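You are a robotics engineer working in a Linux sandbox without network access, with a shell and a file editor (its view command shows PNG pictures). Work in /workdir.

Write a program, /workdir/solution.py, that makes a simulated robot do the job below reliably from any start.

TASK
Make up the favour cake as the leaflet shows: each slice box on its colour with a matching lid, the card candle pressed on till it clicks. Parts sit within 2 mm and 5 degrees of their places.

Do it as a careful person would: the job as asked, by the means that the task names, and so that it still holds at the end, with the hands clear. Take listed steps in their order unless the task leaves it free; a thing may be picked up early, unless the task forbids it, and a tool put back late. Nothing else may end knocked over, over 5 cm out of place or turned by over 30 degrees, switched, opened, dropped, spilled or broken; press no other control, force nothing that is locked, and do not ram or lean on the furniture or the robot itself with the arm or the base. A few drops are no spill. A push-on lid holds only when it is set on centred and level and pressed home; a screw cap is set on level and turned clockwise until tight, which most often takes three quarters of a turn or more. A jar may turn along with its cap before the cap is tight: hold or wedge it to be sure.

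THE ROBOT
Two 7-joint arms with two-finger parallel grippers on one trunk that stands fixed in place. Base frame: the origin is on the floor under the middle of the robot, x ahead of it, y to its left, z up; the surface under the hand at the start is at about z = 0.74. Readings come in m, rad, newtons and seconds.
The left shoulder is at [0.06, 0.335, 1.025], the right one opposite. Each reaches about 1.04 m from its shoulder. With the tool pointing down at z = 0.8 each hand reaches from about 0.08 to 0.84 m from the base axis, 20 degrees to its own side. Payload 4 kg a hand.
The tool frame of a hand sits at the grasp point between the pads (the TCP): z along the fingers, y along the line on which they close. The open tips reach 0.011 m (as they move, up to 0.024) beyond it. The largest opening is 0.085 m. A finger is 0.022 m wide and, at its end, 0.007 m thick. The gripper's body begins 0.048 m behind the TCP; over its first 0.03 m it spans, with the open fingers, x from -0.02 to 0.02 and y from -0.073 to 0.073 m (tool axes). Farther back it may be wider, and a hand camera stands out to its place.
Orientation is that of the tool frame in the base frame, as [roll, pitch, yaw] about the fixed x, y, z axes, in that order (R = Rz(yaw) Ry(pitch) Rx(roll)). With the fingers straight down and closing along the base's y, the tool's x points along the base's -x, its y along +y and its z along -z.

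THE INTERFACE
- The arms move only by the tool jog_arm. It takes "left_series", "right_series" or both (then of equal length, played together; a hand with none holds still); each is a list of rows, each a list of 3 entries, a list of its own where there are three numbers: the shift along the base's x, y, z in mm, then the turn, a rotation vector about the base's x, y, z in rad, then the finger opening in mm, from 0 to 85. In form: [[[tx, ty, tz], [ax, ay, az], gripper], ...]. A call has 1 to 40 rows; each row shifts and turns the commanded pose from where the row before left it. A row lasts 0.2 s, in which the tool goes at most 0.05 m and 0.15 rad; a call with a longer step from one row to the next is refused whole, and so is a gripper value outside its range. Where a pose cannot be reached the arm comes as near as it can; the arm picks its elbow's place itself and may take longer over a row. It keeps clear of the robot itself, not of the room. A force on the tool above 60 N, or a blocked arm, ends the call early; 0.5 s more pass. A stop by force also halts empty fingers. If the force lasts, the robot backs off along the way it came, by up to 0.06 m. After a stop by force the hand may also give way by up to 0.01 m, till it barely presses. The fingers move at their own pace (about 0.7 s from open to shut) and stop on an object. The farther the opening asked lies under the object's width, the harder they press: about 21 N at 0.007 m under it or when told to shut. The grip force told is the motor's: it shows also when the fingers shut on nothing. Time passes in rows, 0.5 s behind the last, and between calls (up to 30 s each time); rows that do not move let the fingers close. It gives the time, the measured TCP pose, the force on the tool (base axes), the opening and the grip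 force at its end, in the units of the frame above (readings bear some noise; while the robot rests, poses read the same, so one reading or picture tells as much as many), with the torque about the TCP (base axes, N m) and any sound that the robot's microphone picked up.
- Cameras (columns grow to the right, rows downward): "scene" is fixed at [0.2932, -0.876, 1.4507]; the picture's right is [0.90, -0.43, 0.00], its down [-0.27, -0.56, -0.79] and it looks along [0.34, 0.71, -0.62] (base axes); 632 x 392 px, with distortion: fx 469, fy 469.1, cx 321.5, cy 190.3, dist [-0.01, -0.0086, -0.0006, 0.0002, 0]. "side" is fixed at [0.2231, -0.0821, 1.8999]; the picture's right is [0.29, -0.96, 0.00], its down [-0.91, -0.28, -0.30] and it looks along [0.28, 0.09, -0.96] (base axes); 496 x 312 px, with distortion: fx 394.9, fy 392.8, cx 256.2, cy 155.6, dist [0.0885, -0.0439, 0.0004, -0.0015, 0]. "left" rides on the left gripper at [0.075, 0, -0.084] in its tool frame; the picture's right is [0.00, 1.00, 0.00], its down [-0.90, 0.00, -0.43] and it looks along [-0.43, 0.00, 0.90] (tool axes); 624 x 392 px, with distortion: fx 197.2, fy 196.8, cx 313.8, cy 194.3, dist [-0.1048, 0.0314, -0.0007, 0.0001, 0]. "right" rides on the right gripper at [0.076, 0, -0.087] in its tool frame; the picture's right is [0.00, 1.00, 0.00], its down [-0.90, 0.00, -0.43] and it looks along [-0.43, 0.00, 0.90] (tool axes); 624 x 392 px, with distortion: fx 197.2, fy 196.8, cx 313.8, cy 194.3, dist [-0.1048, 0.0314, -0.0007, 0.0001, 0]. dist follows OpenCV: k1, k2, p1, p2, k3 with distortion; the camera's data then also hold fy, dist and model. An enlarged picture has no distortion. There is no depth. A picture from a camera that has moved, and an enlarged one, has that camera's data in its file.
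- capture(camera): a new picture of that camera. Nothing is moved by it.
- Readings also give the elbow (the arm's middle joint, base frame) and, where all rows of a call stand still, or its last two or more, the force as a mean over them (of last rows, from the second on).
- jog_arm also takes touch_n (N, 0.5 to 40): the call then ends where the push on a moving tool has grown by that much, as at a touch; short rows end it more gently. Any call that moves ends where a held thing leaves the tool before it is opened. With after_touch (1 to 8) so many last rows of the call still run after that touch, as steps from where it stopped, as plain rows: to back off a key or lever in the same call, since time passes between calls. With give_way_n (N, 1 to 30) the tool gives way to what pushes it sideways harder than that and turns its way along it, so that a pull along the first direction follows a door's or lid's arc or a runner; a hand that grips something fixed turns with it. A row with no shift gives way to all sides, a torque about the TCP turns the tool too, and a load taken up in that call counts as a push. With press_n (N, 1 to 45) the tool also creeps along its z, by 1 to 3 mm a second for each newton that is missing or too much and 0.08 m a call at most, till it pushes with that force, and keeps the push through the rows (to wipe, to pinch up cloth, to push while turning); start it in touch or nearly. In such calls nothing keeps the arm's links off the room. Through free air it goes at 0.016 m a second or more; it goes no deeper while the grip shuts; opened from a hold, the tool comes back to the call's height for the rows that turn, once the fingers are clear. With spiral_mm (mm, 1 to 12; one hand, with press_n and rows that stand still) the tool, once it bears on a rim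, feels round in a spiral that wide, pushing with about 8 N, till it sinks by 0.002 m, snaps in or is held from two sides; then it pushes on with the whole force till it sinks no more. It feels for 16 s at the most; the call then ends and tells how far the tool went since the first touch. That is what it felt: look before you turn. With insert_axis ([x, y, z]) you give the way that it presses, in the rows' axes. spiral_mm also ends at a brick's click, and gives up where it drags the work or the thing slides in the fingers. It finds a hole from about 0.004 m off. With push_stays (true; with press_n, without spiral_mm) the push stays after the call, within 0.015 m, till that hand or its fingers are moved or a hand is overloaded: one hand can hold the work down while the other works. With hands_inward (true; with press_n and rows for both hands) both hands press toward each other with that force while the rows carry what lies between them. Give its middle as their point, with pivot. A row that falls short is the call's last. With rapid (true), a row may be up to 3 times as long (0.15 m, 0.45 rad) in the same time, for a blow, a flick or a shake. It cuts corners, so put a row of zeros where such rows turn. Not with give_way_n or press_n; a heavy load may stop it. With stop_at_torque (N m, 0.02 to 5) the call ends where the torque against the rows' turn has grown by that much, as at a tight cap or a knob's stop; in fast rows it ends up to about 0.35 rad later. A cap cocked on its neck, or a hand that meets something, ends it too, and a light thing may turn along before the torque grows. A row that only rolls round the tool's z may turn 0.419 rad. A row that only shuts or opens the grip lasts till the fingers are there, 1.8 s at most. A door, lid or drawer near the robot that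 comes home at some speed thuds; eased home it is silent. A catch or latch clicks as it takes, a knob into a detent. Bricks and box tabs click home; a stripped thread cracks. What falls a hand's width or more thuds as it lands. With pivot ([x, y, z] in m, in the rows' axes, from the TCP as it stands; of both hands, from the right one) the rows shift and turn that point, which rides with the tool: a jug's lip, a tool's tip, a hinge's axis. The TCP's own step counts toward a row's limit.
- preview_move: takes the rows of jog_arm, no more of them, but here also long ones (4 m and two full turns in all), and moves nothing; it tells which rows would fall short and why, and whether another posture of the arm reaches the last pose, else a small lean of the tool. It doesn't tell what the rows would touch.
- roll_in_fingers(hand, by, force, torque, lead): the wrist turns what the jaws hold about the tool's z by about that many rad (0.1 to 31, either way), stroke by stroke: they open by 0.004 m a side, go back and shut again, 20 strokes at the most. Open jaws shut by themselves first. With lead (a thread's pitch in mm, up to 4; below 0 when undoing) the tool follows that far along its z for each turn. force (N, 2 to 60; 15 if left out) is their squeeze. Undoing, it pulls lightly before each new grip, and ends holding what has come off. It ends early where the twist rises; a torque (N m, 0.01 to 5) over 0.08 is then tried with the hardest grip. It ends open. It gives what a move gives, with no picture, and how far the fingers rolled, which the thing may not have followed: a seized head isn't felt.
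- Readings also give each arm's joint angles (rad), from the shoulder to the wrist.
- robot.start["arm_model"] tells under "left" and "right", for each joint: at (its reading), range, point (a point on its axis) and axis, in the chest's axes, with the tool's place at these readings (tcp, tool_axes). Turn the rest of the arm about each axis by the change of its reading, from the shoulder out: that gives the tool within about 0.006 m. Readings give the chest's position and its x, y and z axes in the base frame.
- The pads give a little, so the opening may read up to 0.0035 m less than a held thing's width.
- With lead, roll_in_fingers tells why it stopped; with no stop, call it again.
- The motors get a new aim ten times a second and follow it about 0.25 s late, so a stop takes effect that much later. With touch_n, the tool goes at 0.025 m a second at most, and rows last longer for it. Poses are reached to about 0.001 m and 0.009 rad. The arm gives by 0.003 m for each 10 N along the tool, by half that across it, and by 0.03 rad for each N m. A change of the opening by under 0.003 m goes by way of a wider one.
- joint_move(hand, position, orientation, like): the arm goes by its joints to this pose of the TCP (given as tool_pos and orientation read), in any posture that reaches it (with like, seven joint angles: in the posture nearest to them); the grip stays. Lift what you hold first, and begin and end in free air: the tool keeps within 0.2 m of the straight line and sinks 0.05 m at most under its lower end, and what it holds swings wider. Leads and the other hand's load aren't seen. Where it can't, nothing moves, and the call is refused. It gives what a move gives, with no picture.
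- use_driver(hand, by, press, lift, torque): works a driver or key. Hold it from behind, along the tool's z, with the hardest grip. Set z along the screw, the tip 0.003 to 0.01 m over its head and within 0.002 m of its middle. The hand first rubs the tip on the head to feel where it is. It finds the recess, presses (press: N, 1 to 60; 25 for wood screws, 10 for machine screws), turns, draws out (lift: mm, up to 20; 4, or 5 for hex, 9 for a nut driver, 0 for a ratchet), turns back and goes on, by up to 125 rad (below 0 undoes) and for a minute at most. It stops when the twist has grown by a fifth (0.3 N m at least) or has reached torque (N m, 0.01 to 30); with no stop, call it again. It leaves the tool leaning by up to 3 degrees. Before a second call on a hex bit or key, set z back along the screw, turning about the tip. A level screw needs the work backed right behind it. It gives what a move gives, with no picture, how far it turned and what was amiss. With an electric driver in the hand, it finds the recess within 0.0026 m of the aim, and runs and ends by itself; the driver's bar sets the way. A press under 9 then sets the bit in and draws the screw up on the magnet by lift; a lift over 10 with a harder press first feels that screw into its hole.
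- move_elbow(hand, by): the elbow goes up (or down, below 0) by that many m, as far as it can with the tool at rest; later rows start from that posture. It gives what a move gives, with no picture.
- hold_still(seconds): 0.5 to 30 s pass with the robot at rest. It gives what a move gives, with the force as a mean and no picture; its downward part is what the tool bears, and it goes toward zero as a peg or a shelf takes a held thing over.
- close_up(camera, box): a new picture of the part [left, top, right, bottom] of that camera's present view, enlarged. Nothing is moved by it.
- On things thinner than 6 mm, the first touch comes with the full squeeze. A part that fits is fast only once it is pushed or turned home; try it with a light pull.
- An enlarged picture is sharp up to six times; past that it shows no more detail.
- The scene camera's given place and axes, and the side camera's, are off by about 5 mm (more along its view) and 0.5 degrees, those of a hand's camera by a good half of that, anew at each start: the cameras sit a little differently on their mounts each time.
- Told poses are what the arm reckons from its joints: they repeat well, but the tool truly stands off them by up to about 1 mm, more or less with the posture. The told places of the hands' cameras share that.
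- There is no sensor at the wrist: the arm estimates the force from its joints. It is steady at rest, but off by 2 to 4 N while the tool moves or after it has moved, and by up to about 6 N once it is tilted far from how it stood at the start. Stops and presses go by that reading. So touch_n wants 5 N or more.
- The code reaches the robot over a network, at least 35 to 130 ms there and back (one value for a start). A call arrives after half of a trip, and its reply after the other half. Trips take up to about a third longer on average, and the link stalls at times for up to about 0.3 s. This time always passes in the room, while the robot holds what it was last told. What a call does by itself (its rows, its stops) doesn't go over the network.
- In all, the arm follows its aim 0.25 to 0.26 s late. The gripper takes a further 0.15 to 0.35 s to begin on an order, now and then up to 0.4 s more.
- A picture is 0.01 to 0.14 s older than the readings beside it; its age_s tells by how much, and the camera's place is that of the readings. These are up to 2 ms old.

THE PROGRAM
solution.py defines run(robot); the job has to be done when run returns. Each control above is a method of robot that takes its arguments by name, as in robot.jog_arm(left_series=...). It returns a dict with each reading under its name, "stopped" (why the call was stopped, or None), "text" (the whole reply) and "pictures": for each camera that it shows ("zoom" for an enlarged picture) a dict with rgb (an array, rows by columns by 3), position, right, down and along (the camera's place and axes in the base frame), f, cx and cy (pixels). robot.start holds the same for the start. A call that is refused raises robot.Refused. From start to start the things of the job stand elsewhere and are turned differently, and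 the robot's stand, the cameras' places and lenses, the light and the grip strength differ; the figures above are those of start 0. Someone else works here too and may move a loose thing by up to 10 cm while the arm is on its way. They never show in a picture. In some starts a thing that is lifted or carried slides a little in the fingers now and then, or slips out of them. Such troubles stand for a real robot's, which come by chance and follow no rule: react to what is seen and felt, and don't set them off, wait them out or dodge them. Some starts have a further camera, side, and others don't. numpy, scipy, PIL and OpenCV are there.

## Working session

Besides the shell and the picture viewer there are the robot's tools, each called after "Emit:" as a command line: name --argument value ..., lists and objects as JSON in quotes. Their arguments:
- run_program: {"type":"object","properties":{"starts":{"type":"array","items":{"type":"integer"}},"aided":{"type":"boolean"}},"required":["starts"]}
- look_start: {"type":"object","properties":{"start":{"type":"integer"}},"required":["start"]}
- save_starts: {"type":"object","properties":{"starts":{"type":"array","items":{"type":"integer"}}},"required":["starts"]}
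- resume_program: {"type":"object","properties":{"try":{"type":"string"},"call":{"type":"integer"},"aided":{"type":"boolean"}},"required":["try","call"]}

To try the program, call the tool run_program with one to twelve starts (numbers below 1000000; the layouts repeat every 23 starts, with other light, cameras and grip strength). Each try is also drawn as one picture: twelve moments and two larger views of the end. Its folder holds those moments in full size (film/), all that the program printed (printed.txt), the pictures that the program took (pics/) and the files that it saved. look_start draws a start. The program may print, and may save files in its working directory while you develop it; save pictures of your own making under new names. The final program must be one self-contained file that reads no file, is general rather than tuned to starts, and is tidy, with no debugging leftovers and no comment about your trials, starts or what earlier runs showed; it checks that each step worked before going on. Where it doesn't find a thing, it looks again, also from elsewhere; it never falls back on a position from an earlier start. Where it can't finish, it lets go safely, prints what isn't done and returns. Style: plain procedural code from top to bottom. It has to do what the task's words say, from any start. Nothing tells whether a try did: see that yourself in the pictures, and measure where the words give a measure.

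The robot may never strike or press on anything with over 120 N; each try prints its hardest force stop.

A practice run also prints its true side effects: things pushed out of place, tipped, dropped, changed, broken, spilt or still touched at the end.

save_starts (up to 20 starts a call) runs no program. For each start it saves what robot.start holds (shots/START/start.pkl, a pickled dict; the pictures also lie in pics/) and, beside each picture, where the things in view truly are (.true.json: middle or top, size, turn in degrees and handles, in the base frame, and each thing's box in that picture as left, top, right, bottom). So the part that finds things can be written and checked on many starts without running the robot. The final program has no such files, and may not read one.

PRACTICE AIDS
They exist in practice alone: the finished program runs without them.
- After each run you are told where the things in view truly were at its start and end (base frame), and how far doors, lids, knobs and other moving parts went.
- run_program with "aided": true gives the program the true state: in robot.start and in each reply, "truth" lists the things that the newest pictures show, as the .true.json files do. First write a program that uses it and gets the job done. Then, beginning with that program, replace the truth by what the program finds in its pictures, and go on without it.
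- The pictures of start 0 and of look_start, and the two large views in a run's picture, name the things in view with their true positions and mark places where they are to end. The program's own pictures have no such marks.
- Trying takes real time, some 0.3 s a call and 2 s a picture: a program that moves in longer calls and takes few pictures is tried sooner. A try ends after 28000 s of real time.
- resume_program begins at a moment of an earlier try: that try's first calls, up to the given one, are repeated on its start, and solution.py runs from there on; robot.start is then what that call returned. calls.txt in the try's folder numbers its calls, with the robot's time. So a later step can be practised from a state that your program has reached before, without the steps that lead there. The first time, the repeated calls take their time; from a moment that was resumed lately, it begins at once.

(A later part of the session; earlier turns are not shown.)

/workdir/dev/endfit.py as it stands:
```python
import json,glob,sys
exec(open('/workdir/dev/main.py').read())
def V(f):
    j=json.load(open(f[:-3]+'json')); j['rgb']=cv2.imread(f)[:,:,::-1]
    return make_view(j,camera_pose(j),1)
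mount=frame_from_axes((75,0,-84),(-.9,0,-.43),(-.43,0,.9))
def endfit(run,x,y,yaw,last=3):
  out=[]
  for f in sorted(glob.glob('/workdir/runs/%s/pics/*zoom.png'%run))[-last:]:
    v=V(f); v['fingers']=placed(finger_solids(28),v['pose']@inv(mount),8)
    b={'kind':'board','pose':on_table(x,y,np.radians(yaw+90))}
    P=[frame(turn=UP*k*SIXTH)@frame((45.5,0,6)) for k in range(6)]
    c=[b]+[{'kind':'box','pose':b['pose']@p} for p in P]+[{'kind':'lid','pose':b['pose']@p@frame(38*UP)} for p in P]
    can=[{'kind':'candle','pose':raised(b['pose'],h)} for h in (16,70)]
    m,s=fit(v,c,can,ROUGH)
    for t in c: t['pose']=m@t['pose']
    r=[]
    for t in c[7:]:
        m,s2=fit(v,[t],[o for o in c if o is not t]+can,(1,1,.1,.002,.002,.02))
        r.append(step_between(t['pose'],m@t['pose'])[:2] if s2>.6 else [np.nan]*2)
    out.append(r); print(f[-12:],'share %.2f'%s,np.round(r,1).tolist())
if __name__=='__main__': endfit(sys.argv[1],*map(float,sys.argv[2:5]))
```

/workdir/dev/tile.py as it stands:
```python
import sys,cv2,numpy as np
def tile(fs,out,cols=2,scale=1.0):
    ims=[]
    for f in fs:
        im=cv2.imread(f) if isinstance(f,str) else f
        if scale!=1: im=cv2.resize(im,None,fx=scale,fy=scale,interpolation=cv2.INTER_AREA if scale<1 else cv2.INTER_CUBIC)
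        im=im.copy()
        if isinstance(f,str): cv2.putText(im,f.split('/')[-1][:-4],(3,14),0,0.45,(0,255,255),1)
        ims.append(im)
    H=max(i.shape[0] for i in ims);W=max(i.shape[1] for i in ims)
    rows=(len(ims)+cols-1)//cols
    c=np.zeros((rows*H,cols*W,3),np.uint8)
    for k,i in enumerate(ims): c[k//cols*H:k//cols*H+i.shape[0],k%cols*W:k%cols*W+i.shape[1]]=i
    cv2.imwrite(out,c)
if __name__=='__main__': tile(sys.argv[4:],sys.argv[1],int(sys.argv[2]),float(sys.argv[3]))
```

Emit:
run_program --starts '[3048,3049,3050,3051,3052,3053,3054,3055,3056,3057,3058,3059]'

```text
start 3048: the program ran to its end; ended at 494 s after 276 calls; force stops 0; side effects: none; picture: runs/033_start3048/film.png
truly, at the start (base frame, m): cake board middle [0.665, 0.03, 0.754], turned -90.0 degrees; pink slice box middle [0.497, -0.036, 0.762], turned -166.0 degrees; pink slice lid middle [0.76, -0.369, 0.754], turned 149.0 degrees; yellow slice box middle [0.761, 0.205, 0.762], turned 67.0 degrees; yellow slice lid middle [0.482, -0.195, 0.754], turned -88.0 degrees; teal slice box middle [0.625, 0.421, 0.762], turned -3.0 degrees; teal slice lid middle [0.642, -0.131, 0.754], turned 102.0 degrees; pink slice box middle [0.509, 0.207, 0.762], turned -140.0 degrees; pink slice lid middle [0.506, -0.33, 0.754], turned -86.0 degrees; yellow slice box middle [0.493, 0.379, 0.762], turned 115.0 degrees; yellow slice lid middle [0.778, -0.199, 0.754], turned -43.0 degrees; teal slice box middle [0.762, 0.344, 0.762], turned -27.0 degrees; teal slice lid middle [0.635, -0.242, 0.754], turned 119.0 degrees; card candle middle [0.825, 0.022, 0.8], turned -83.0 degrees
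truly, at the end (base frame, m): cake board middle [0.665, 0.03, 0.754], turned -90.0 degrees; pink slice box middle [0.711, 0.029, 0.768], turned -90.0 degrees; pink slice lid middle [0.711, 0.029, 0.798], turned -90.0 degrees; yellow slice box middle [0.688, 0.068, 0.768], turned -30.0 degrees; yellow slice lid middle [0.688, 0.068, 0.798], turned -30.0 degrees; teal slice box middle [0.688, -0.01, 0.768], turned -150.0 degrees; teal slice lid middle [0.643, 0.068, 0.798], turned 30.0 degrees; pink slice box middle [0.62, 0.029, 0.768], turned 90.0 degrees; pink slice lid middle [0.62, 0.029, 0.798], turned 90.0 degrees; yellow slice box middle [0.643, -0.009, 0.768], turned 150.0 degrees; yellow slice lid middle [0.643, -0.01, 0.798], turned 150.0 degrees; teal slice box middle [0.643, 0.068, 0.768], turned 30.0 degrees; teal slice lid middle [0.688, -0.009, 0.798], turned -150.0 degrees; card candle middle [0.665, 0.03, 0.809], turned -38.0 degrees; brass button middle [0.553, 0.74, 0.746], turned -90.0 degrees; long divider middle [0.617, 0.765, 0.766], turned -90.0 degrees
the cake is made up

start 3049: the program ran to its end; ended at 536 s after 290 calls; force stops 0; side effects: none; picture: runs/033_start3049/film.png
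truly, at the start (base frame, m): cake board middle [0.482, 0.017, 0.754], turned 95.0 degrees; pink slice box middle [0.527, 0.225, 0.762], turned 176.0 degrees; pink slice lid middle [0.728, -0.228, 0.754], turned -75.0 degrees; yellow slice box middle [0.861, 0.378, 0.762], turned 85.0 degrees; yellow slice lid middle [0.702, -0.358, 0.754], turned 101.0 degrees; teal slice box middle [0.389, 0.242, 0.762], turned 82.0 degrees; teal slice lid middle [0.609, -0.152, 0.754], turned -11.0 degrees; pink slice box middle [0.724, 0.187, 0.762], turned 123.0 degrees; pink slice lid middle [0.468, -0.16, 0.754], turned -39.0 degrees; yellow slice box middle [0.51, 0.368, 0.762], turned -51.0 degrees; yellow slice lid middle [0.737, -0.042, 0.754], turned 102.0 degrees; teal slice box middle [0.738, 0.383, 0.762], turned -44.0 degrees; teal slice lid middle [0.522, -0.345, 0.754], turned -6.0 degrees; card candle middle [0.734, 0.054, 0.8], turned -87.0 degrees; peg block middle [0.734, 0.054, 0.75], turned -87.0 degrees
truly, at the end (base frame, m): cake board middle [0.482, 0.016, 0.754], turned 95.0 degrees; pink slice box middle [0.527, 0.019, 0.768], turned -85.0 degrees; pink slice lid middle [0.437, 0.013, 0.798], turned 94.0 degrees; yellow slice box middle [0.463, -0.024, 0.768], turned 154.0 degrees; yellow slice lid middle [0.502, 0.057, 0.798], turned -25.0 degrees; teal slice box middle [0.456, 0.054, 0.768], turned 34.0 degrees; teal slice lid middle [0.508, -0.022, 0.798], turned -145.0 degrees; pink slice box middle [0.437, 0.012, 0.768], turned 94.0 degrees; pink slice lid middle [0.527, 0.02, 0.798], turned -85.0 degrees; yellow slice box middle [0.501, 0.057, 0.768], turned -25.0 degrees; yellow slice lid middle [0.463, -0.024, 0.798], turned 155.0 degrees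; teal slice box middle [0.508, -0.021, 0.768], turned -145.0 degrees; teal slice lid middle [0.457, 0.054, 0.798], turned 34.0 degrees; card candle middle [0.482, 0.016, 0.809], turned -83.0 degrees; brass button middle [0.503, 0.74, 0.746], turned -90.0 degrees; long divider middle [0.567, 0.765, 0.766], turned -90.0 degrees
setback: the yellow box slipped out of the fingers
the cake is made up

start 3050: the program ran to its end; ended at 496 s after 283 calls; force stops 0; side effects: none; picture: runs/033_start3050/film.png
truly, at the start (base frame, m): cake board middle [0.615, -0.07, 0.754], turned -90.0 degrees; pink slice box middle [0.493, 0.145, 0.762], turned -146.0 degrees; pink slice lid middle [0.668, -0.411, 0.754], turned -2.0 degrees; yellow slice box middle [0.729, 0.256, 0.762], turned 149.0 degrees; yellow slice lid middle [0.495, -0.268, 0.754], turned -122.0 degrees; teal slice box middle [0.692, 0.102, 0.762], turned -145.0 degrees; teal slice lid middle [0.63, -0.283, 0.754], turned 87.0 degrees; pink slice box middle [0.447, 0.02, 0.762], turned 86.0 degrees; pink slice lid middle [0.447, -0.455, 0.754], turned -93.0 degrees; yellow slice box middle [0.503, 0.347, 0.762], turned 106.0 degrees; yellow slice lid middle [0.72, -0.26, 0.754], turned -95.0 degrees; teal slice box middle [0.628, 0.346, 0.762], turned 99.0 degrees; teal slice lid middle [0.796, -0.391, 0.754], turned 67.0 degrees; card candle middle [0.753, -0.045, 0.8], turned -87.0 degrees; peg block middle [0.753, -0.045, 0.75], turned -87.0 degrees
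truly, at the end (base frame, m): cake board middle [0.615, -0.07, 0.754], turned -90.0 degrees; pink slice box middle [0.66, -0.07, 0.768], turned -90.0 degrees; pink slice lid middle [0.569, -0.071, 0.798], turned 90.0 degrees; yellow slice box middle [0.593, -0.109, 0.768], turned 150.0 degrees; yellow slice lid middle [0.592, -0.109, 0.798], turned 150.0 degrees; teal slice box middle [0.638, -0.109, 0.768], turned -150.0 degrees; teal slice lid middle [0.637, -0.11, 0.798], turned -150.0 degrees; pink slice box middle [0.57, -0.07, 0.768], turned 90.0 degrees; pink slice lid middle [0.66, -0.07, 0.798], turned -90.0 degrees; yellow slice box middle [0.638, -0.031, 0.768], turned -30.0 degrees; yellow slice lid middle [0.639, -0.031, 0.798], turned -30.0 degrees; teal slice box middle [0.592, -0.032, 0.768], turned 30.0 degrees; teal slice lid middle [0.593, -0.032, 0.798], turned 30.0 degrees; card candle middle [0.615, -0.07, 0.809], turned -88.0 degrees; long divider middle [0.567, 0.665, 0.766], turned -90.0 degrees; long divider middle [0.603, 0.665, 0.766], turned -90.0 degrees
the cake is made up

start 3051: the program ran to its end; ended at 602 s after 311 calls; force stops 0; side effects: none; picture: runs/033_start3051/film.png
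truly, at the start (base frame, m): cake board middle [0.649, -0.074, 0.754], turned -91.0 degrees; pink slice box middle [0.44, -0.008, 0.762], turned -94.0 degrees; pink slice lid middle [0.76, -0.397, 0.754], turned -88.0 degrees; yellow slice box middle [0.694, 0.216, 0.762], turned -24.0 degrees; yellow slice lid middle [0.522, -0.295, 0.754], turned -12.0 degrees; teal slice box middle [0.93, 0.294, 0.762], turned 167.0 degrees; teal slice lid middle [0.928, -0.322, 0.754], turned 167.0 degrees; pink slice box middle [0.784, 0.33, 0.762], turned 90.0 degrees; pink slice lid middle [0.627, -0.523, 0.754], turned -150.0 degrees; yellow slice box middle [0.53, 0.117, 0.762], turned -17.0 degrees; yellow slice lid middle [0.654, -0.267, 0.754], turned 128.0 degrees; teal slice box middle [0.464, 0.299, 0.762], turned 28.0 degrees; teal slice lid middle [0.621, -0.398, 0.754], turned 85.0 degrees; card candle middle [0.809, -0.01, 0.8], turned -112.0 degrees; peg block middle [0.809, -0.01, 0.75], turned -112.0 degrees
truly, at the end (base frame, m): cake board middle [0.65, -0.074, 0.754], turned -91.0 degrees; pink slice box middle [0.695, -0.075, 0.768], turned -91.0 degrees; pink slice lid middle [0.604, -0.073, 0.798], turned 89.0 degrees; yellow slice box middle [0.627, -0.113, 0.768], turned 148.0 degrees; yellow slice lid middle [0.626, -0.113, 0.798], turned 148.0 degrees; teal slice box middle [0.628, -0.034, 0.768], turned 29.0 degrees; teal slice lid middle [0.628, -0.034, 0.798], turned 29.0 degrees; pink slice box middle [0.605, -0.073, 0.768], turned 89.0 degrees; pink slice lid middle [0.695, -0.075, 0.798], turned -91.0 degrees; yellow slice box middle [0.673, -0.036, 0.768], turned -31.0 degrees; yellow slice lid middle [0.673, -0.036, 0.798], turned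 -31.0 degrees; teal slice box middle [0.672, -0.113, 0.768], turned -151.0 degrees; teal slice lid middle [0.672, -0.113, 0.798], turned -151.0 degrees; card candle middle [0.65, -0.074, 0.809], turned -68.0 degrees; long divider middle [0.617, 0.665, 0.766], turned -90.0 degrees; long divider middle [0.653, 0.665, 0.766], turned -90.0 degrees
the cake is made up

start 3052: the program ran to its end; ended at 533 s after 282 calls; force stops 0; side effects: none; picture: runs/033_start3052/film.png
truly, at the start (base frame, m): cake board middle [0.665, 0.03, 0.754], turned -90.0 degrees; pink slice box middle [0.458, 0.123, 0.762], turned 14.0 degrees; pink slice lid middle [0.768, -0.281, 0.754], turned -104.0 degrees; yellow slice box middle [0.708, 0.281, 0.762], turned -80.0 degrees; yellow slice lid middle [0.469, 0.026, 0.754], turned 90.0 degrees; teal slice box middle [0.885, 0.379, 0.762], turned -148.0 degrees; teal slice lid middle [0.676, -0.298, 0.754], turned 85.0 degrees; pink slice box middle [0.752, 0.412, 0.762], turned -54.0 degrees; pink slice lid middle [0.726, -0.163, 0.754], turned -58.0 degrees; yellow slice box middle [0.607, 0.375, 0.762], turned 56.0 degrees; yellow slice lid middle [0.928, -0.283, 0.754], turned 92.0 degrees; teal slice box middle [0.42, 0.34, 0.762], turned -69.0 degrees; teal slice lid middle [0.58, -0.184, 0.754], turned -92.0 degrees; card candle middle [0.672, 0.182, 0.8], turned -84.0 degrees; peg block middle [0.672, 0.182, 0.75], turned -84.0 degrees
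truly, at the end (base frame, m): cake board middle [0.665, 0.03, 0.754], turned -90.0 degrees; pink slice box middle [0.621, 0.03, 0.768], turned 90.0 degrees; pink slice lid middle [0.711, 0.03, 0.798], turned -90.0 degrees; yellow slice box middle [0.687, 0.069, 0.768], turned -30.0 degrees; yellow slice lid middle [0.687, 0.069, 0.798], turned -30.0 degrees; teal slice box middle [0.643, 0.069, 0.768], turned 30.0 degrees; teal slice lid middle [0.688, -0.009, 0.798], turned -150.0 degrees; pink slice box middle [0.711, 0.03, 0.768], turned -90.0 degrees; pink slice lid middle [0.62, 0.03, 0.798], turned 90.0 degrees; yellow slice box middle [0.643, -0.009, 0.768], turned 150.0 degrees; yellow slice lid middle [0.643, -0.008, 0.798], turned 150.0 degrees; teal slice box middle [0.688, -0.009, 0.768], turned -150.0 degrees; teal slice lid middle [0.643, 0.069, 0.798], turned 30.0 degrees; card candle middle [0.665, 0.03, 0.809], turned -84.0 degrees; brass button middle [0.553, 0.74, 0.746], turned -90.0 degrees; long divider middle [0.617, 0.765, 0.766], turned -90.0 degrees
the cake is made up

start 3053: the program ran to its end; ended at 557 s after 289 calls; force stops 0; side effects: none; picture: runs/033_start3053/film.png
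truly, at the start (base frame, m): cake board middle [0.635, -0.035, 0.754], turned -77.0 degrees; pink slice box middle [0.579, 0.224, 0.762], turned -103.0 degrees; pink slice lid middle [0.947, -0.324, 0.754], turned 176.0 degrees; yellow slice box middle [0.753, 0.411, 0.762], turned 149.0 degrees; yellow slice lid middle [0.754, -0.347, 0.754], turned -76.0 degrees; teal slice box middle [0.749, 0.302, 0.762], turned 145.0 degrees; teal slice lid middle [0.623, -0.225, 0.754], turned 20.0 degrees; pink slice box middle [0.736, 0.168, 0.762], turned -28.0 degrees; pink slice lid middle [0.481, -0.257, 0.754], turned -128.0 degrees; yellow slice box middle [0.633, 0.401, 0.762], turned -69.0 degrees; yellow slice lid middle [0.839, -0.199, 0.754], turned -109.0 degrees; teal slice box middle [0.951, 0.346, 0.762], turned 141.0 degrees; teal slice lid middle [0.643, -0.45, 0.754], turned 17.0 degrees; card candle middle [0.833, 0.043, 0.8], turned -57.0 degrees
truly, at the end (base frame, m): cake board middle [0.635, -0.035, 0.754], turned -77.0 degrees; pink slice box middle [0.592, -0.045, 0.768], turned 103.0 degrees; pink slice lid middle [0.592, -0.045, 0.798], turned 103.0 degrees; yellow slice box middle [0.622, -0.078, 0.768], turned 163.0 degrees; yellow slice lid middle [0.648, 0.009, 0.798], turned -17.0 degrees; teal slice box middle [0.665, -0.068, 0.768], turned -137.0 degrees; teal slice lid middle [0.665, -0.068, 0.798], turned -137.0 degrees; pink slice box middle [0.679, -0.025, 0.768], turned -78.0 degrees; pink slice lid middle [0.678, -0.025, 0.798], turned -78.0 degrees; yellow slice box middle [0.648, 0.008, 0.768], turned -17.0 degrees; yellow slice lid middle [0.622, -0.078, 0.798], turned 163.0 degrees; teal slice box middle [0.605, -0.001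, 0.768], turned 43.0 degrees; teal slice lid middle [0.604, -0.001, 0.798], turned 43.0 degrees; card candle middle [0.635, -0.035, 0.809], turned -45.0 degrees; brass button middle [0.603, 0.69, 0.746], turned -90.0 degrees; long divider middle [0.667, 0.715, 0.766], turned -90.0 degrees
setback: the yellow box slipped out of the fingers
the cake is made up

start 3054: the program ran to its end; ended at 535 s after 294 calls; force stops 0; side effects: none; picture: runs/033_start3054/film.png
truly, at the start (base frame, m): cake board middle [0.615, 0.08, 0.754], turned -90.0 degrees; pink slice box middle [0.739, 0.511, 0.762], turned -175.0 degrees; pink slice lid middle [0.872, -0.225, 0.754], turned 128.0 degrees; yellow slice box middle [0.678, 0.241, 0.762], turned -82.0 degrees; yellow slice lid middle [0.411, 0.042, 0.754], turned -153.0 degrees; teal slice box middle [0.646, 0.414, 0.762], turned -88.0 degrees; teal slice lid middle [0.427, -0.125, 0.754], turned 20.0 degrees; pink slice box middle [0.363, 0.183, 0.762], turned 31.0 degrees; pink slice lid middle [0.382, -0.255, 0.754], turned 77.0 degrees; yellow slice box middle [0.454, 0.426, 0.762], turned 80.0 degrees; yellow slice lid middle [0.576, -0.097, 0.754], turned -39.0 degrees; teal slice box middle [0.74, 0.359, 0.762], turned -168.0 degrees; teal slice lid middle [0.753, -0.18, 0.754], turned 15.0 degrees; card candle middle [0.759, 0.067, 0.8], turned -73.0 degrees
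truly, at the end (base frame, m): cake board middle [0.615, 0.08, 0.754], turned -90.0 degrees; pink slice box middle [0.571, 0.08, 0.768], turned 90.0 degrees; pink slice lid middle [0.571, 0.08, 0.798], turned 90.0 degrees; yellow slice box middle [0.638, 0.119, 0.768], turned -30.0 degrees; yellow slice lid middle [0.592, 0.041, 0.798], turned 150.0 degrees; teal slice box middle [0.593, 0.119, 0.768], turned 30.0 degrees; teal slice lid middle [0.638, 0.04, 0.798], turned -150.0 degrees; pink slice box middle [0.66, 0.08, 0.768], turned -90.0 degrees; pink slice lid middle [0.66, 0.081, 0.798], turned -90.0 degrees; yellow slice box middle [0.593, 0.041, 0.768], turned 150.0 degrees; yellow slice lid middle [0.638, 0.118, 0.798], turned -30.0 degrees; teal slice box middle [0.638, 0.041, 0.768], turned -150.0 degrees; teal slice lid middle [0.593, 0.119, 0.798], turned 30.0 degrees; card candle middle [0.615, 0.08, 0.809], turned -72.0 degrees; long divider middle [0.567, 0.815, 0.766], turned -90.0 degrees; long divider middle [0.603, 0.815, 0.766], turned -90.0 degrees
the cake is made up

start 3055: the program ran to its end; ended at 494 s after 276 calls; force stops 0; side effects: none; picture: runs/033_start3055/film.png
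truly, at the start (base frame, m): cake board middle [0.603, -0.063, 0.754], turned 97.0 degrees; pink slice box middle [0.454, 0.155, 0.762], turned -82.0 degrees; pink slice lid middle [0.659, -0.367, 0.754], turned 15.0 degrees; yellow slice box middle [0.785, 0.083, 0.762], turned 99.0 degrees; yellow slice lid middle [0.778, -0.221, 0.754], turned 114.0 degrees; teal slice box middle [0.693, 0.255, 0.762], turned 109.0 degrees; teal slice lid middle [0.65, -0.278, 0.754], turned -1.0 degrees; pink slice box middle [0.676, 0.126, 0.762], turned 92.0 degrees; pink slice lid middle [0.522, -0.317, 0.754], turned -44.0 degrees; yellow slice box middle [0.587, 0.251, 0.762], turned 143.0 degrees; yellow slice lid middle [0.772, -0.351, 0.754], turned -36.0 degrees; teal slice box middle [0.837, 0.265, 0.762], turned 160.0 degrees; teal slice lid middle [0.698, -0.509, 0.754], turned 116.0 degrees; card candle middle [0.823, -0.077, 0.8], turned -73.0 degrees
truly, at the end (base frame, m): cake board middle [0.603, -0.062, 0.754], turned 97.0 degrees; pink slice box middle [0.648, -0.057, 0.768], turned -84.0 degrees; pink slice lid middle [0.558, -0.068, 0.798], turned 96.0 degrees; yellow slice box middle [0.585, -0.104, 0.768], turned 157.0 degrees; yellow slice lid middle [0.585, -0.104, 0.798], turned 157.0 degrees; teal slice box middle [0.63, -0.099, 0.768], turned -143.0 degrees; teal slice lid middle [0.577, -0.026, 0.798], turned 37.0 degrees; pink slice box middle [0.558, -0.067, 0.768], turned 96.0 degrees; pink slice lid middle [0.648, -0.057, 0.798], turned -84.0 degrees; yellow slice box middle [0.621, -0.022, 0.768], turned -24.0 degrees; yellow slice lid middle [0.621, -0.021, 0.798], turned -24.0 degrees; teal slice box middle [0.577, -0.026, 0.768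], turned 37.0 degrees; teal slice lid middle [0.631, -0.099, 0.798], turned -143.0 degrees; card candle middle [0.603, -0.062, 0.809], turned -36.0 degrees; brass button middle [0.553, 0.64, 0.746], turned -90.0 degrees; long divider middle [0.617, 0.665, 0.766], turned -90.0 degrees
the cake is made up

start 3056: the program ran to its end; ended at 530 s after 281 calls; force stops 0; side effects: none; picture: runs/033_start3056/film.png
truly, at the start (base frame, m): cake board middle [0.487, -0.123, 0.754], turned -36.0 degrees; pink slice box middle [0.509, 0.118, 0.762], turned 21.0 degrees; pink slice lid middle [0.739, -0.155, 0.754], turned -143.0 degrees; yellow slice box middle [0.73, 0.339, 0.762], turned -168.0 degrees; yellow slice lid middle [0.446, -0.337, 0.754], turned 12.0 degrees; teal slice box middle [0.712, 0.224, 0.762], turned 103.0 degrees; teal slice lid middle [0.557, -0.371, 0.754], turned -2.0 degrees; pink slice box middle [0.699, 0.118, 0.762], turned 83.0 degrees; pink slice lid middle [0.595, -0.546, 0.754], turned 58.0 degrees; yellow slice box middle [0.49, 0.286, 0.762], turned -15.0 degrees; yellow slice lid middle [0.84, -0.475, 0.754], turned -51.0 degrees; teal slice box middle [0.816, 0.209, 0.762], turned -31.0 degrees; teal slice lid middle [0.708, -0.327, 0.754], turned 37.0 degrees; card candle middle [0.757, 0.022, 0.8], turned -113.0 degrees
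truly, at the end (base frame, m): cake board middle [0.487, -0.124, 0.754], turned -35.0 degrees; pink slice box middle [0.462, -0.161, 0.768], turned 145.0 degrees; pink slice lid middle [0.513, -0.088, 0.798], turned -35.0 degrees; yellow slice box middle [0.506, -0.165, 0.768], turned -155.0 degrees; yellow slice lid middle [0.468, -0.083, 0.798], turned 25.0 degrees; teal slice box middle [0.532, -0.128, 0.768], turned -95.0 degrees; teal slice lid middle [0.442, -0.121, 0.798], turned 85.0 degrees; pink slice box middle [0.513, -0.088, 0.768], turned -35.0 degrees; pink slice lid middle [0.462, -0.161, 0.798], turned 145.0 degrees; yellow slice box middle [0.469, -0.083, 0.768], turned 24.0 degrees; yellow slice lid middle [0.506, -0.164, 0.798], turned -155.0 degrees; teal slice box middle [0.442, -0.121, 0.768], turned 85.0 degrees; teal slice lid middle [0.532, -0.128, 0.798], turned -95.0 degrees; card candle middle [0.487, -0.124, 0.809], turned -58.0 degrees; brass button middle [0.553, 0.59, 0.746], turned -90.0 degrees; long divider middle [0.617, 0.615, 0.766], turned -90.0 degrees
the cake is made up

start 3057: the program ran to its end; ended at 542 s after 297 calls; force stops 0; side effects: none; picture: runs/033_start3057/film.png
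truly, at the start (base frame, m): cake board middle [0.615, 0.03, 0.754], turned -90.0 degrees; pink slice box middle [0.406, 0.122, 0.762], turned 76.0 degrees; pink slice lid middle [0.391, -0.246, 0.754], turned -171.0 degrees; yellow slice box middle [0.73, 0.268, 0.762], turned 12.0 degrees; yellow slice lid middle [0.718, -0.189, 0.754], turned -95.0 degrees; teal slice box middle [0.571, 0.4, 0.762], turned 26.0 degrees; teal slice lid middle [0.788, -0.305, 0.754], turned 41.0 degrees; pink slice box middle [0.549, 0.209, 0.762], turned -41.0 degrees; pink slice lid middle [0.573, -0.129, 0.754], turned 171.0 degrees; yellow slice box middle [0.32, 0.242, 0.762], turned -8.0 degrees; yellow slice lid middle [0.397, 0.01, 0.754], turned -130.0 degrees; teal slice box middle [0.817, 0.369, 0.762], turned 116.0 degrees; teal slice lid middle [0.52, -0.401, 0.754], turned 137.0 degrees; card candle middle [0.761, 0.116, 0.8], turned -96.0 degrees; peg block middle [0.761, 0.116, 0.75], turned -96.0 degrees
truly, at the end (base frame, m): cake board middle [0.616, 0.03, 0.754], turned -90.0 degrees; pink slice box middle [0.571, 0.029, 0.768], turned 90.0 degrees; pink slice lid middle [0.571, 0.029, 0.798], turned 90.0 degrees; yellow slice box middle [0.639, 0.069, 0.768], turned -30.0 degrees; yellow slice lid middle [0.638, 0.068, 0.798], turned -30.0 degrees; teal slice box middle [0.639, -0.01, 0.768], turned -150.0 degrees; teal slice lid middle [0.593, 0.069, 0.798], turned 30.0 degrees; pink slice box middle [0.661, 0.03, 0.768], turned -90.0 degrees; pink slice lid middle [0.661, 0.029, 0.798], turned -90.0 degrees; yellow slice box middle [0.594, -0.009, 0.768], turned 150.0 degrees; yellow slice lid middle [0.594, -0.01, 0.798], turned 150.0 degrees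; teal slice box middle [0.593, 0.069, 0.768], turned 30.0 degrees; teal slice lid middle [0.639, -0.01, 0.798], turned -150.0 degrees; card candle middle [0.616, 0.03, 0.809], turned -96.0 degrees; brass button middle [0.503, 0.74, 0.746], turned -90.0 degrees; long divider middle [0.567, 0.765, 0.766], turned -90.0 degrees
setback: the teal box lies otherwise than it seemed to
setback: the teal lid is no longer where it was
the cake is made up

start 3058: the program ran to its end; ended at 536 s after 289 calls; force stops 0; side effects: none; picture: runs/033_start3058/film.png
truly, at the start (base frame, m): cake board middle [0.684, -0.071, 0.754], turned -89.0 degrees; pink slice box middle [0.479, 0.045, 0.762], turned -91.0 degrees; pink slice lid middle [0.679, -0.48, 0.754], turned 177.0 degrees; yellow slice box middle [0.558, 0.316, 0.762], turned 105.0 degrees; yellow slice lid middle [0.584, -0.33, 0.754], turned -87.0 degrees; teal slice box middle [0.734, 0.344, 0.762], turned -15.0 degrees; teal slice lid middle [0.68, -0.259, 0.754], turned -4.0 degrees; pink slice box middle [0.72, 0.116, 0.762], turned -82.0 degrees; pink slice lid middle [0.733, -0.373, 0.754], turned -61.0 degrees; yellow slice box middle [0.584, 0.092, 0.762], turned -95.0 degrees; yellow slice lid middle [0.844, -0.264, 0.754], turned 72.0 degrees; teal slice box middle [0.897, 0.223, 0.762], turned -43.0 degrees; teal slice lid middle [0.568, -0.477, 0.754], turned -100.0 degrees; card candle middle [0.847, -0.072, 0.8], turned -85.0 degrees
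truly, at the end (base frame, m): cake board middle [0.684, -0.071, 0.754], turned -89.0 degrees; pink slice box middle [0.729, -0.07, 0.768], turned -89.0 degrees; pink slice lid middle [0.639, -0.072, 0.798], turned 91.0 degrees; yellow slice box middle [0.662, -0.11, 0.768], turned 151.0 degrees; yellow slice lid middle [0.706, -0.032, 0.798], turned -30.0 degrees; teal slice box middle [0.707, -0.11, 0.768], turned -150.0 degrees; teal slice lid middle [0.662, -0.032, 0.798], turned 30.0 degrees; pink slice box middle [0.64, -0.071, 0.768], turned 91.0 degrees; pink slice lid middle [0.73, -0.07, 0.798], turned -89.0 degrees; yellow slice box middle [0.707, -0.032, 0.768], turned -30.0 degrees; yellow slice lid middle [0.662, -0.11, 0.798], turned 151.0 degrees; teal slice box middle [0.661, -0.032, 0.768], turned 30.0 degrees; teal slice lid middle [0.706, -0.11, 0.798], turned -150.0 degrees; card candle middle [0.684, -0.071, 0.809], turned -54.0 degrees; brass button middle [0.603, 0.64, 0.746], turned -90.0 degrees; long divider middle [0.667, 0.665, 0.766], turned -90.0 degrees
setback: the yellow box slipped out of the fingers
the cake is made up

start 3059: the program ran to its end; ended at 547 s after 307 calls; force stops 0; side effects: none; picture: runs/033_start3059/film.png
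truly, at the start (base frame, m): cake board middle [0.615, -0.02, 0.754], turned -90.0 degrees; pink slice box middle [0.544, 0.192, 0.762], turned -35.0 degrees; pink slice lid middle [0.765, -0.107, 0.754], turned -96.0 degrees; yellow slice box middle [0.751, 0.162, 0.762], turned -110.0 degrees; yellow slice lid middle [0.668, -0.356, 0.754], turned 92.0 degrees; teal slice box middle [0.623, 0.343, 0.762], turned -102.0 degrees; teal slice lid middle [0.551, -0.256, 0.754], turned -83.0 degrees; pink slice box middle [0.42, 0.0, 0.762], turned -86.0 degrees; pink slice lid middle [0.355, -0.375, 0.754], turned 95.0 degrees; yellow slice box middle [0.4, 0.31, 0.762], turned -112.0 degrees; yellow slice lid middle [0.712, -0.253, 0.754], turned 30.0 degrees; teal slice box middle [0.75, 0.309, 0.762], turned -79.0 degrees; teal slice lid middle [0.82, -0.403, 0.754], turned 129.0 degrees; card candle middle [0.756, 0.071, 0.8], turned -74.0 degrees; peg block middle [0.756, 0.071, 0.75], turned -74.0 degrees
truly, at the end (base frame, m): cake board middle [0.615, -0.02, 0.754], turned -90.0 degrees; pink slice box middle [0.57, -0.02, 0.768], turned 90.0 degrees; pink slice lid middle [0.661, -0.019, 0.798], turned -90.0 degrees; yellow slice box middle [0.593, -0.059, 0.768], turned 150.0 degrees; yellow slice lid middle [0.593, -0.059, 0.798], turned 150.0 degrees; teal slice box middle [0.637, -0.058, 0.768], turned -150.0 degrees; teal slice lid middle [0.637, -0.059, 0.798], turned -150.0 degrees; pink slice box middle [0.66, -0.02, 0.768], turned -90.0 degrees; pink slice lid middle [0.57, -0.02, 0.798], turned 91.0 degrees; yellow slice box middle [0.637, 0.02, 0.768], turned -30.0 degrees; yellow slice lid middle [0.637, 0.02, 0.798], turned -30.0 degrees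; teal slice box middle [0.592, 0.019, 0.768], turned 30.0 degrees; teal slice lid middle [0.593, 0.019, 0.798], turned 30.0 degrees; card candle middle [0.615, -0.02, 0.809], turned -73.0 degrees; brass button middle [0.503, 0.69, 0.746], turned -90.0 degrees; long divider middle [0.567, 0.715, 0.766], turned -90.0 degrees
setback: the teal lid does not sit right
the cake is made up
```

```bash
cd /workdir; python3 dev/endall.py '032*' '033*'; head -c 700 runs/033_start3059/calls.txt; echo; grep -c . runs/033_start3059/calls.txt; grep -il "snap" runs/03[23]*/calls.txt | wc -l; grep -i "thud" runs/03[23]*/calls.txt | cut -c1-200
```

```text
/032_start3037 [0.2, 0.2, 0.6, nan, nan, 0.2] worst [ 0.4 -0.4  0. ]
/032_start3038 [0.2, 0.3, nan, nan, 0.3, 0.7] worst [ 0.4 -0.5  0. ]
/032_start3039 [0.1, 0.6, nan, nan, 1.1, 0.1] worst [-0.2 -1.1  0. ]
/032_start3040 [0.2, 0.3, 0.3, nan, nan, nan] worst [-0.2 -0.1 -0.1]
/032_start3041 [0.8, nan, 0.4, 0.3, 0.2, 0.1] worst [-0.3 -0.7 -0.2]
/032_start3042 [0.2, 0.4, nan, nan, 0.6, 0.1] worst [-0.6  0.2  0. ]
/workdir/runs/032_start3043 no fit
/032_start3044 [0.5, 0.7, nan, nan, 0.6, 0.2] worst [-0.3 -0.7  0.4]
/032_start3045 [0.5, 0.4, 0.5, nan, 0.9, 0.2] worst [0.3 0.9 0.4]
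/032_start3046 [0.1, 0.5, nan, nan, 0.3, 0.1] worst [ 0.3  0.4 -0. ]
/032_start3047 [0.1, 0.2, 0.7, nan, 0.0, 0.3] worst [-0.  -0.7  0.3]
/033_start3048 [0.2, 0.2, 0.1, nan, nan, nan] worst [-0.   0.2 -0.2]
/033_start3049 [nan, 0.1, 0.9, 0.3, 0.4, nan] worst [ 0.9 -0.3  0.2]
/033_start3050 [0.2, 0.3, 1.6, nan, nan, 1.6] worst [-0.3  1.6  0.5]
/033_start3051 [0.2, 0.4, 0.2, nan, nan, nan] worst [-0.4  0.  -0.1]
/033_start3052 [0.3, nan, 0.2, 0.2, 0.1, 0.2] worst [ 0.3 -0.  -0.3]
/033_start3053 [0.2, 0.7, nan, nan, 0.3, 0.1] worst [ 0.7 -0.   0.2]
/033_start3054 [1.4, 0.1, nan, nan, 0.5, 0.2] worst [-0.4  1.4  0.6]
/033_start3055 [nan, nan, 0.9, 0.1, 0.2, 0.5] worst [0.5 0.8 0.2]
/033_start3056 [0.5, 0.2, 1.2, nan, nan, 0.5] worst [0.  1.2 0.3]
/033_start3057 [0.2, 0.1, nan, nan, 0.2, 0.4] worst [ 0.3 -0.2 -0.4]
/033_start3058 [0.1, 0.6, 0.2, nan, nan, nan] worst [-0.6  0.2 -0.4]
/033_start3059 [0.3, 1.3, nan, nan, 0.1, 0.9] worst [-0.   1.3  0.2]
88 mean [0.02 0.03 0.03] sd [0.29 0.44 0.24] top [1.62 1.62 1.44 1.27 1.23 1.15 0.93 0.92 0.92 0.86]
1 4.9 s jog_arm
2 9.7 s jog_arm
3 13.1 s jog_arm
4 14.8 s move_elbow
5 14.9 s capture
6 15.1 s close_up
7 21.1 s jog_arm
8 21.2 s capture
9 23.7 s jog_arm
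10 23.8 s close_up
11 27.2 s jog_arm
12 27.3 s close_up
13 31.6 s jog_arm
14 31.7 s close_up
15 35.1 s jog_arm
16 36.5 s move_elbow
17 36.6 s close_up
18 44.2 s jog_arm
19 44.3 s capture
20 44.5 s close_up
21 45.4 s close_up
22 46.0 s close_up
23 46.5 s close_up
24 47.3 s close_up
25 48.0 s close_up
26 48.4 s close_up
27 48.8 s close_up
28 49.3 s close_up
29 55.4 s jog_arm
30 55.5 s capture
31 55.7 s close_up
32 56.3 s close_up
33 59.4 s jog_arm
34 64.1 s jog_arm
35 65.5 s move_elbow
36 65.6 s close_up
37 69.0 s jog_arm
38 69.0 s close_up

307
0
```

View /workdir/runs/033_start3057/film.png

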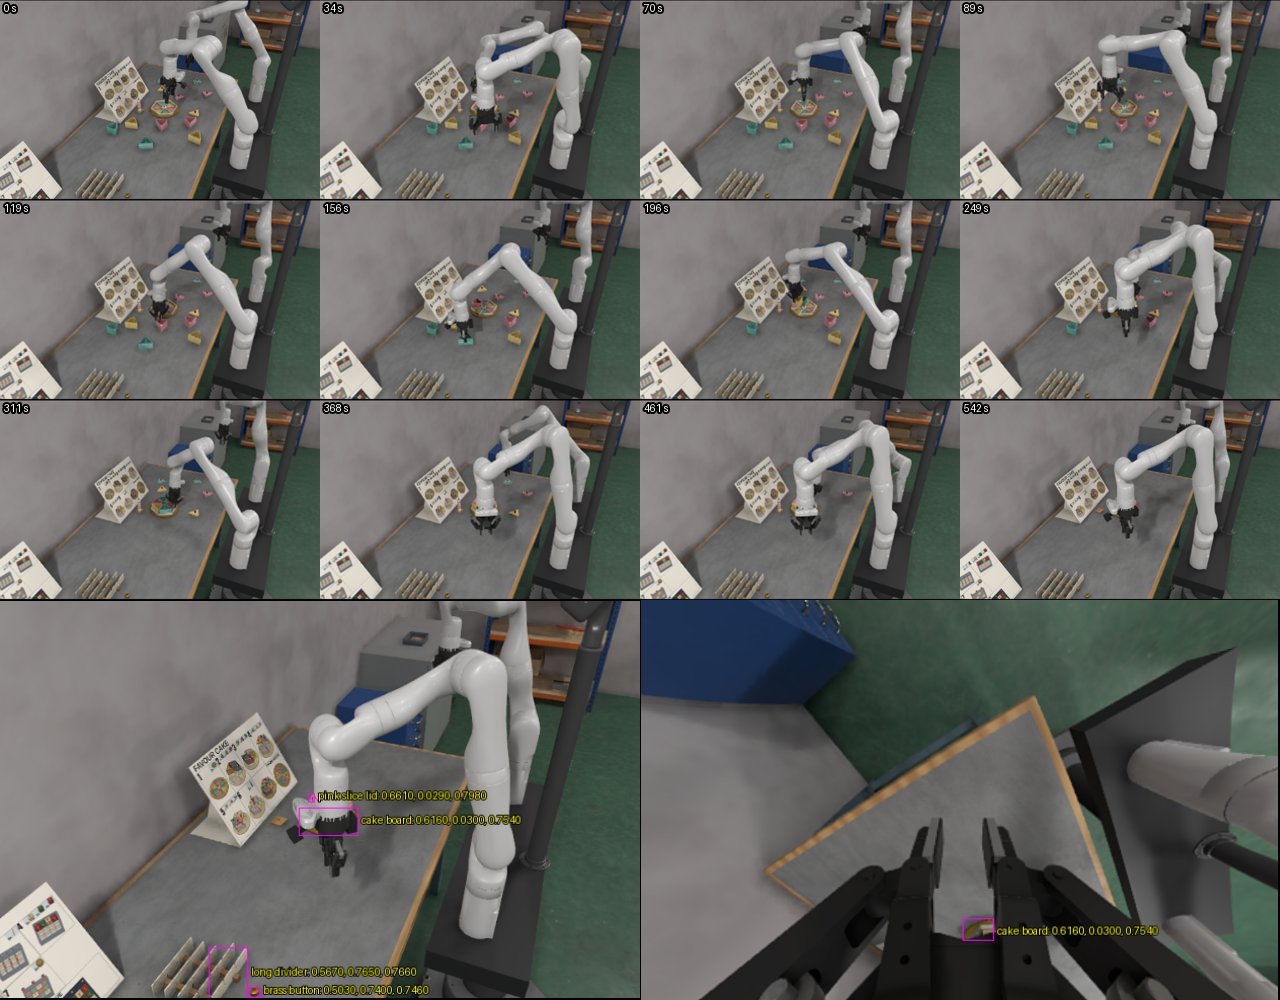

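View /workdir/runs/033_start3059/film.png

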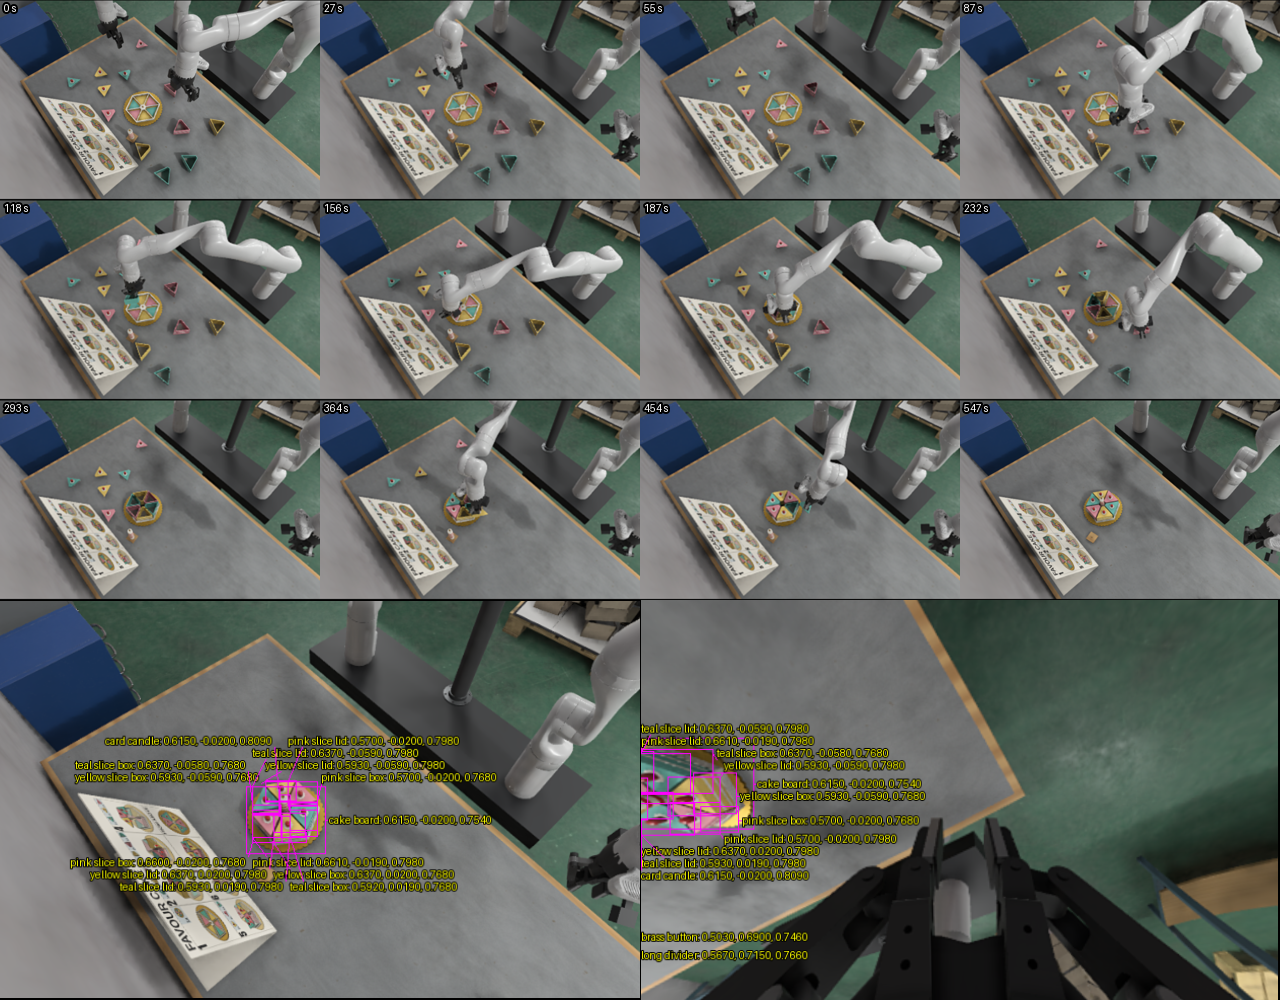

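```bash
cd /workdir && python3 dev/tile.py dev/last_check.png 2 1 $(for r in 032_start3043 033_start3057 033_start3059 033_start3050; do ls runs/$r/pics/*zoom.png | tail -1; done); python3 dev/endfit.py 032_start3043 666 39 -90; cmp solution.py runs/033_start3059/solution.py && cmp solution.py runs/032_start3037/solution.py && echo same file; grep -nE "open\(|pickle|imwrite|truth|import os" solution.py
```

```text
329_zoom.png share 0.57 [[0.1, -0.2], [-2.7, 0.2], [nan, nan], [nan, nan], [-0.0, -0.0], [-0.3, -0.0]]
334_zoom.png share 0.54 [[0.4, -0.2], [-2.2, 0.5], [nan, nan], [nan, nan], [-0.1, 0.1], [-0.3, 0.0]]
337_zoom.png share 0.51 [[0.4, -1.1], [-1.9, -0.8], [0.2, -0.0], [-0.4, -0.8], [nan, nan], [-0.4, -0.1]]
same file
```

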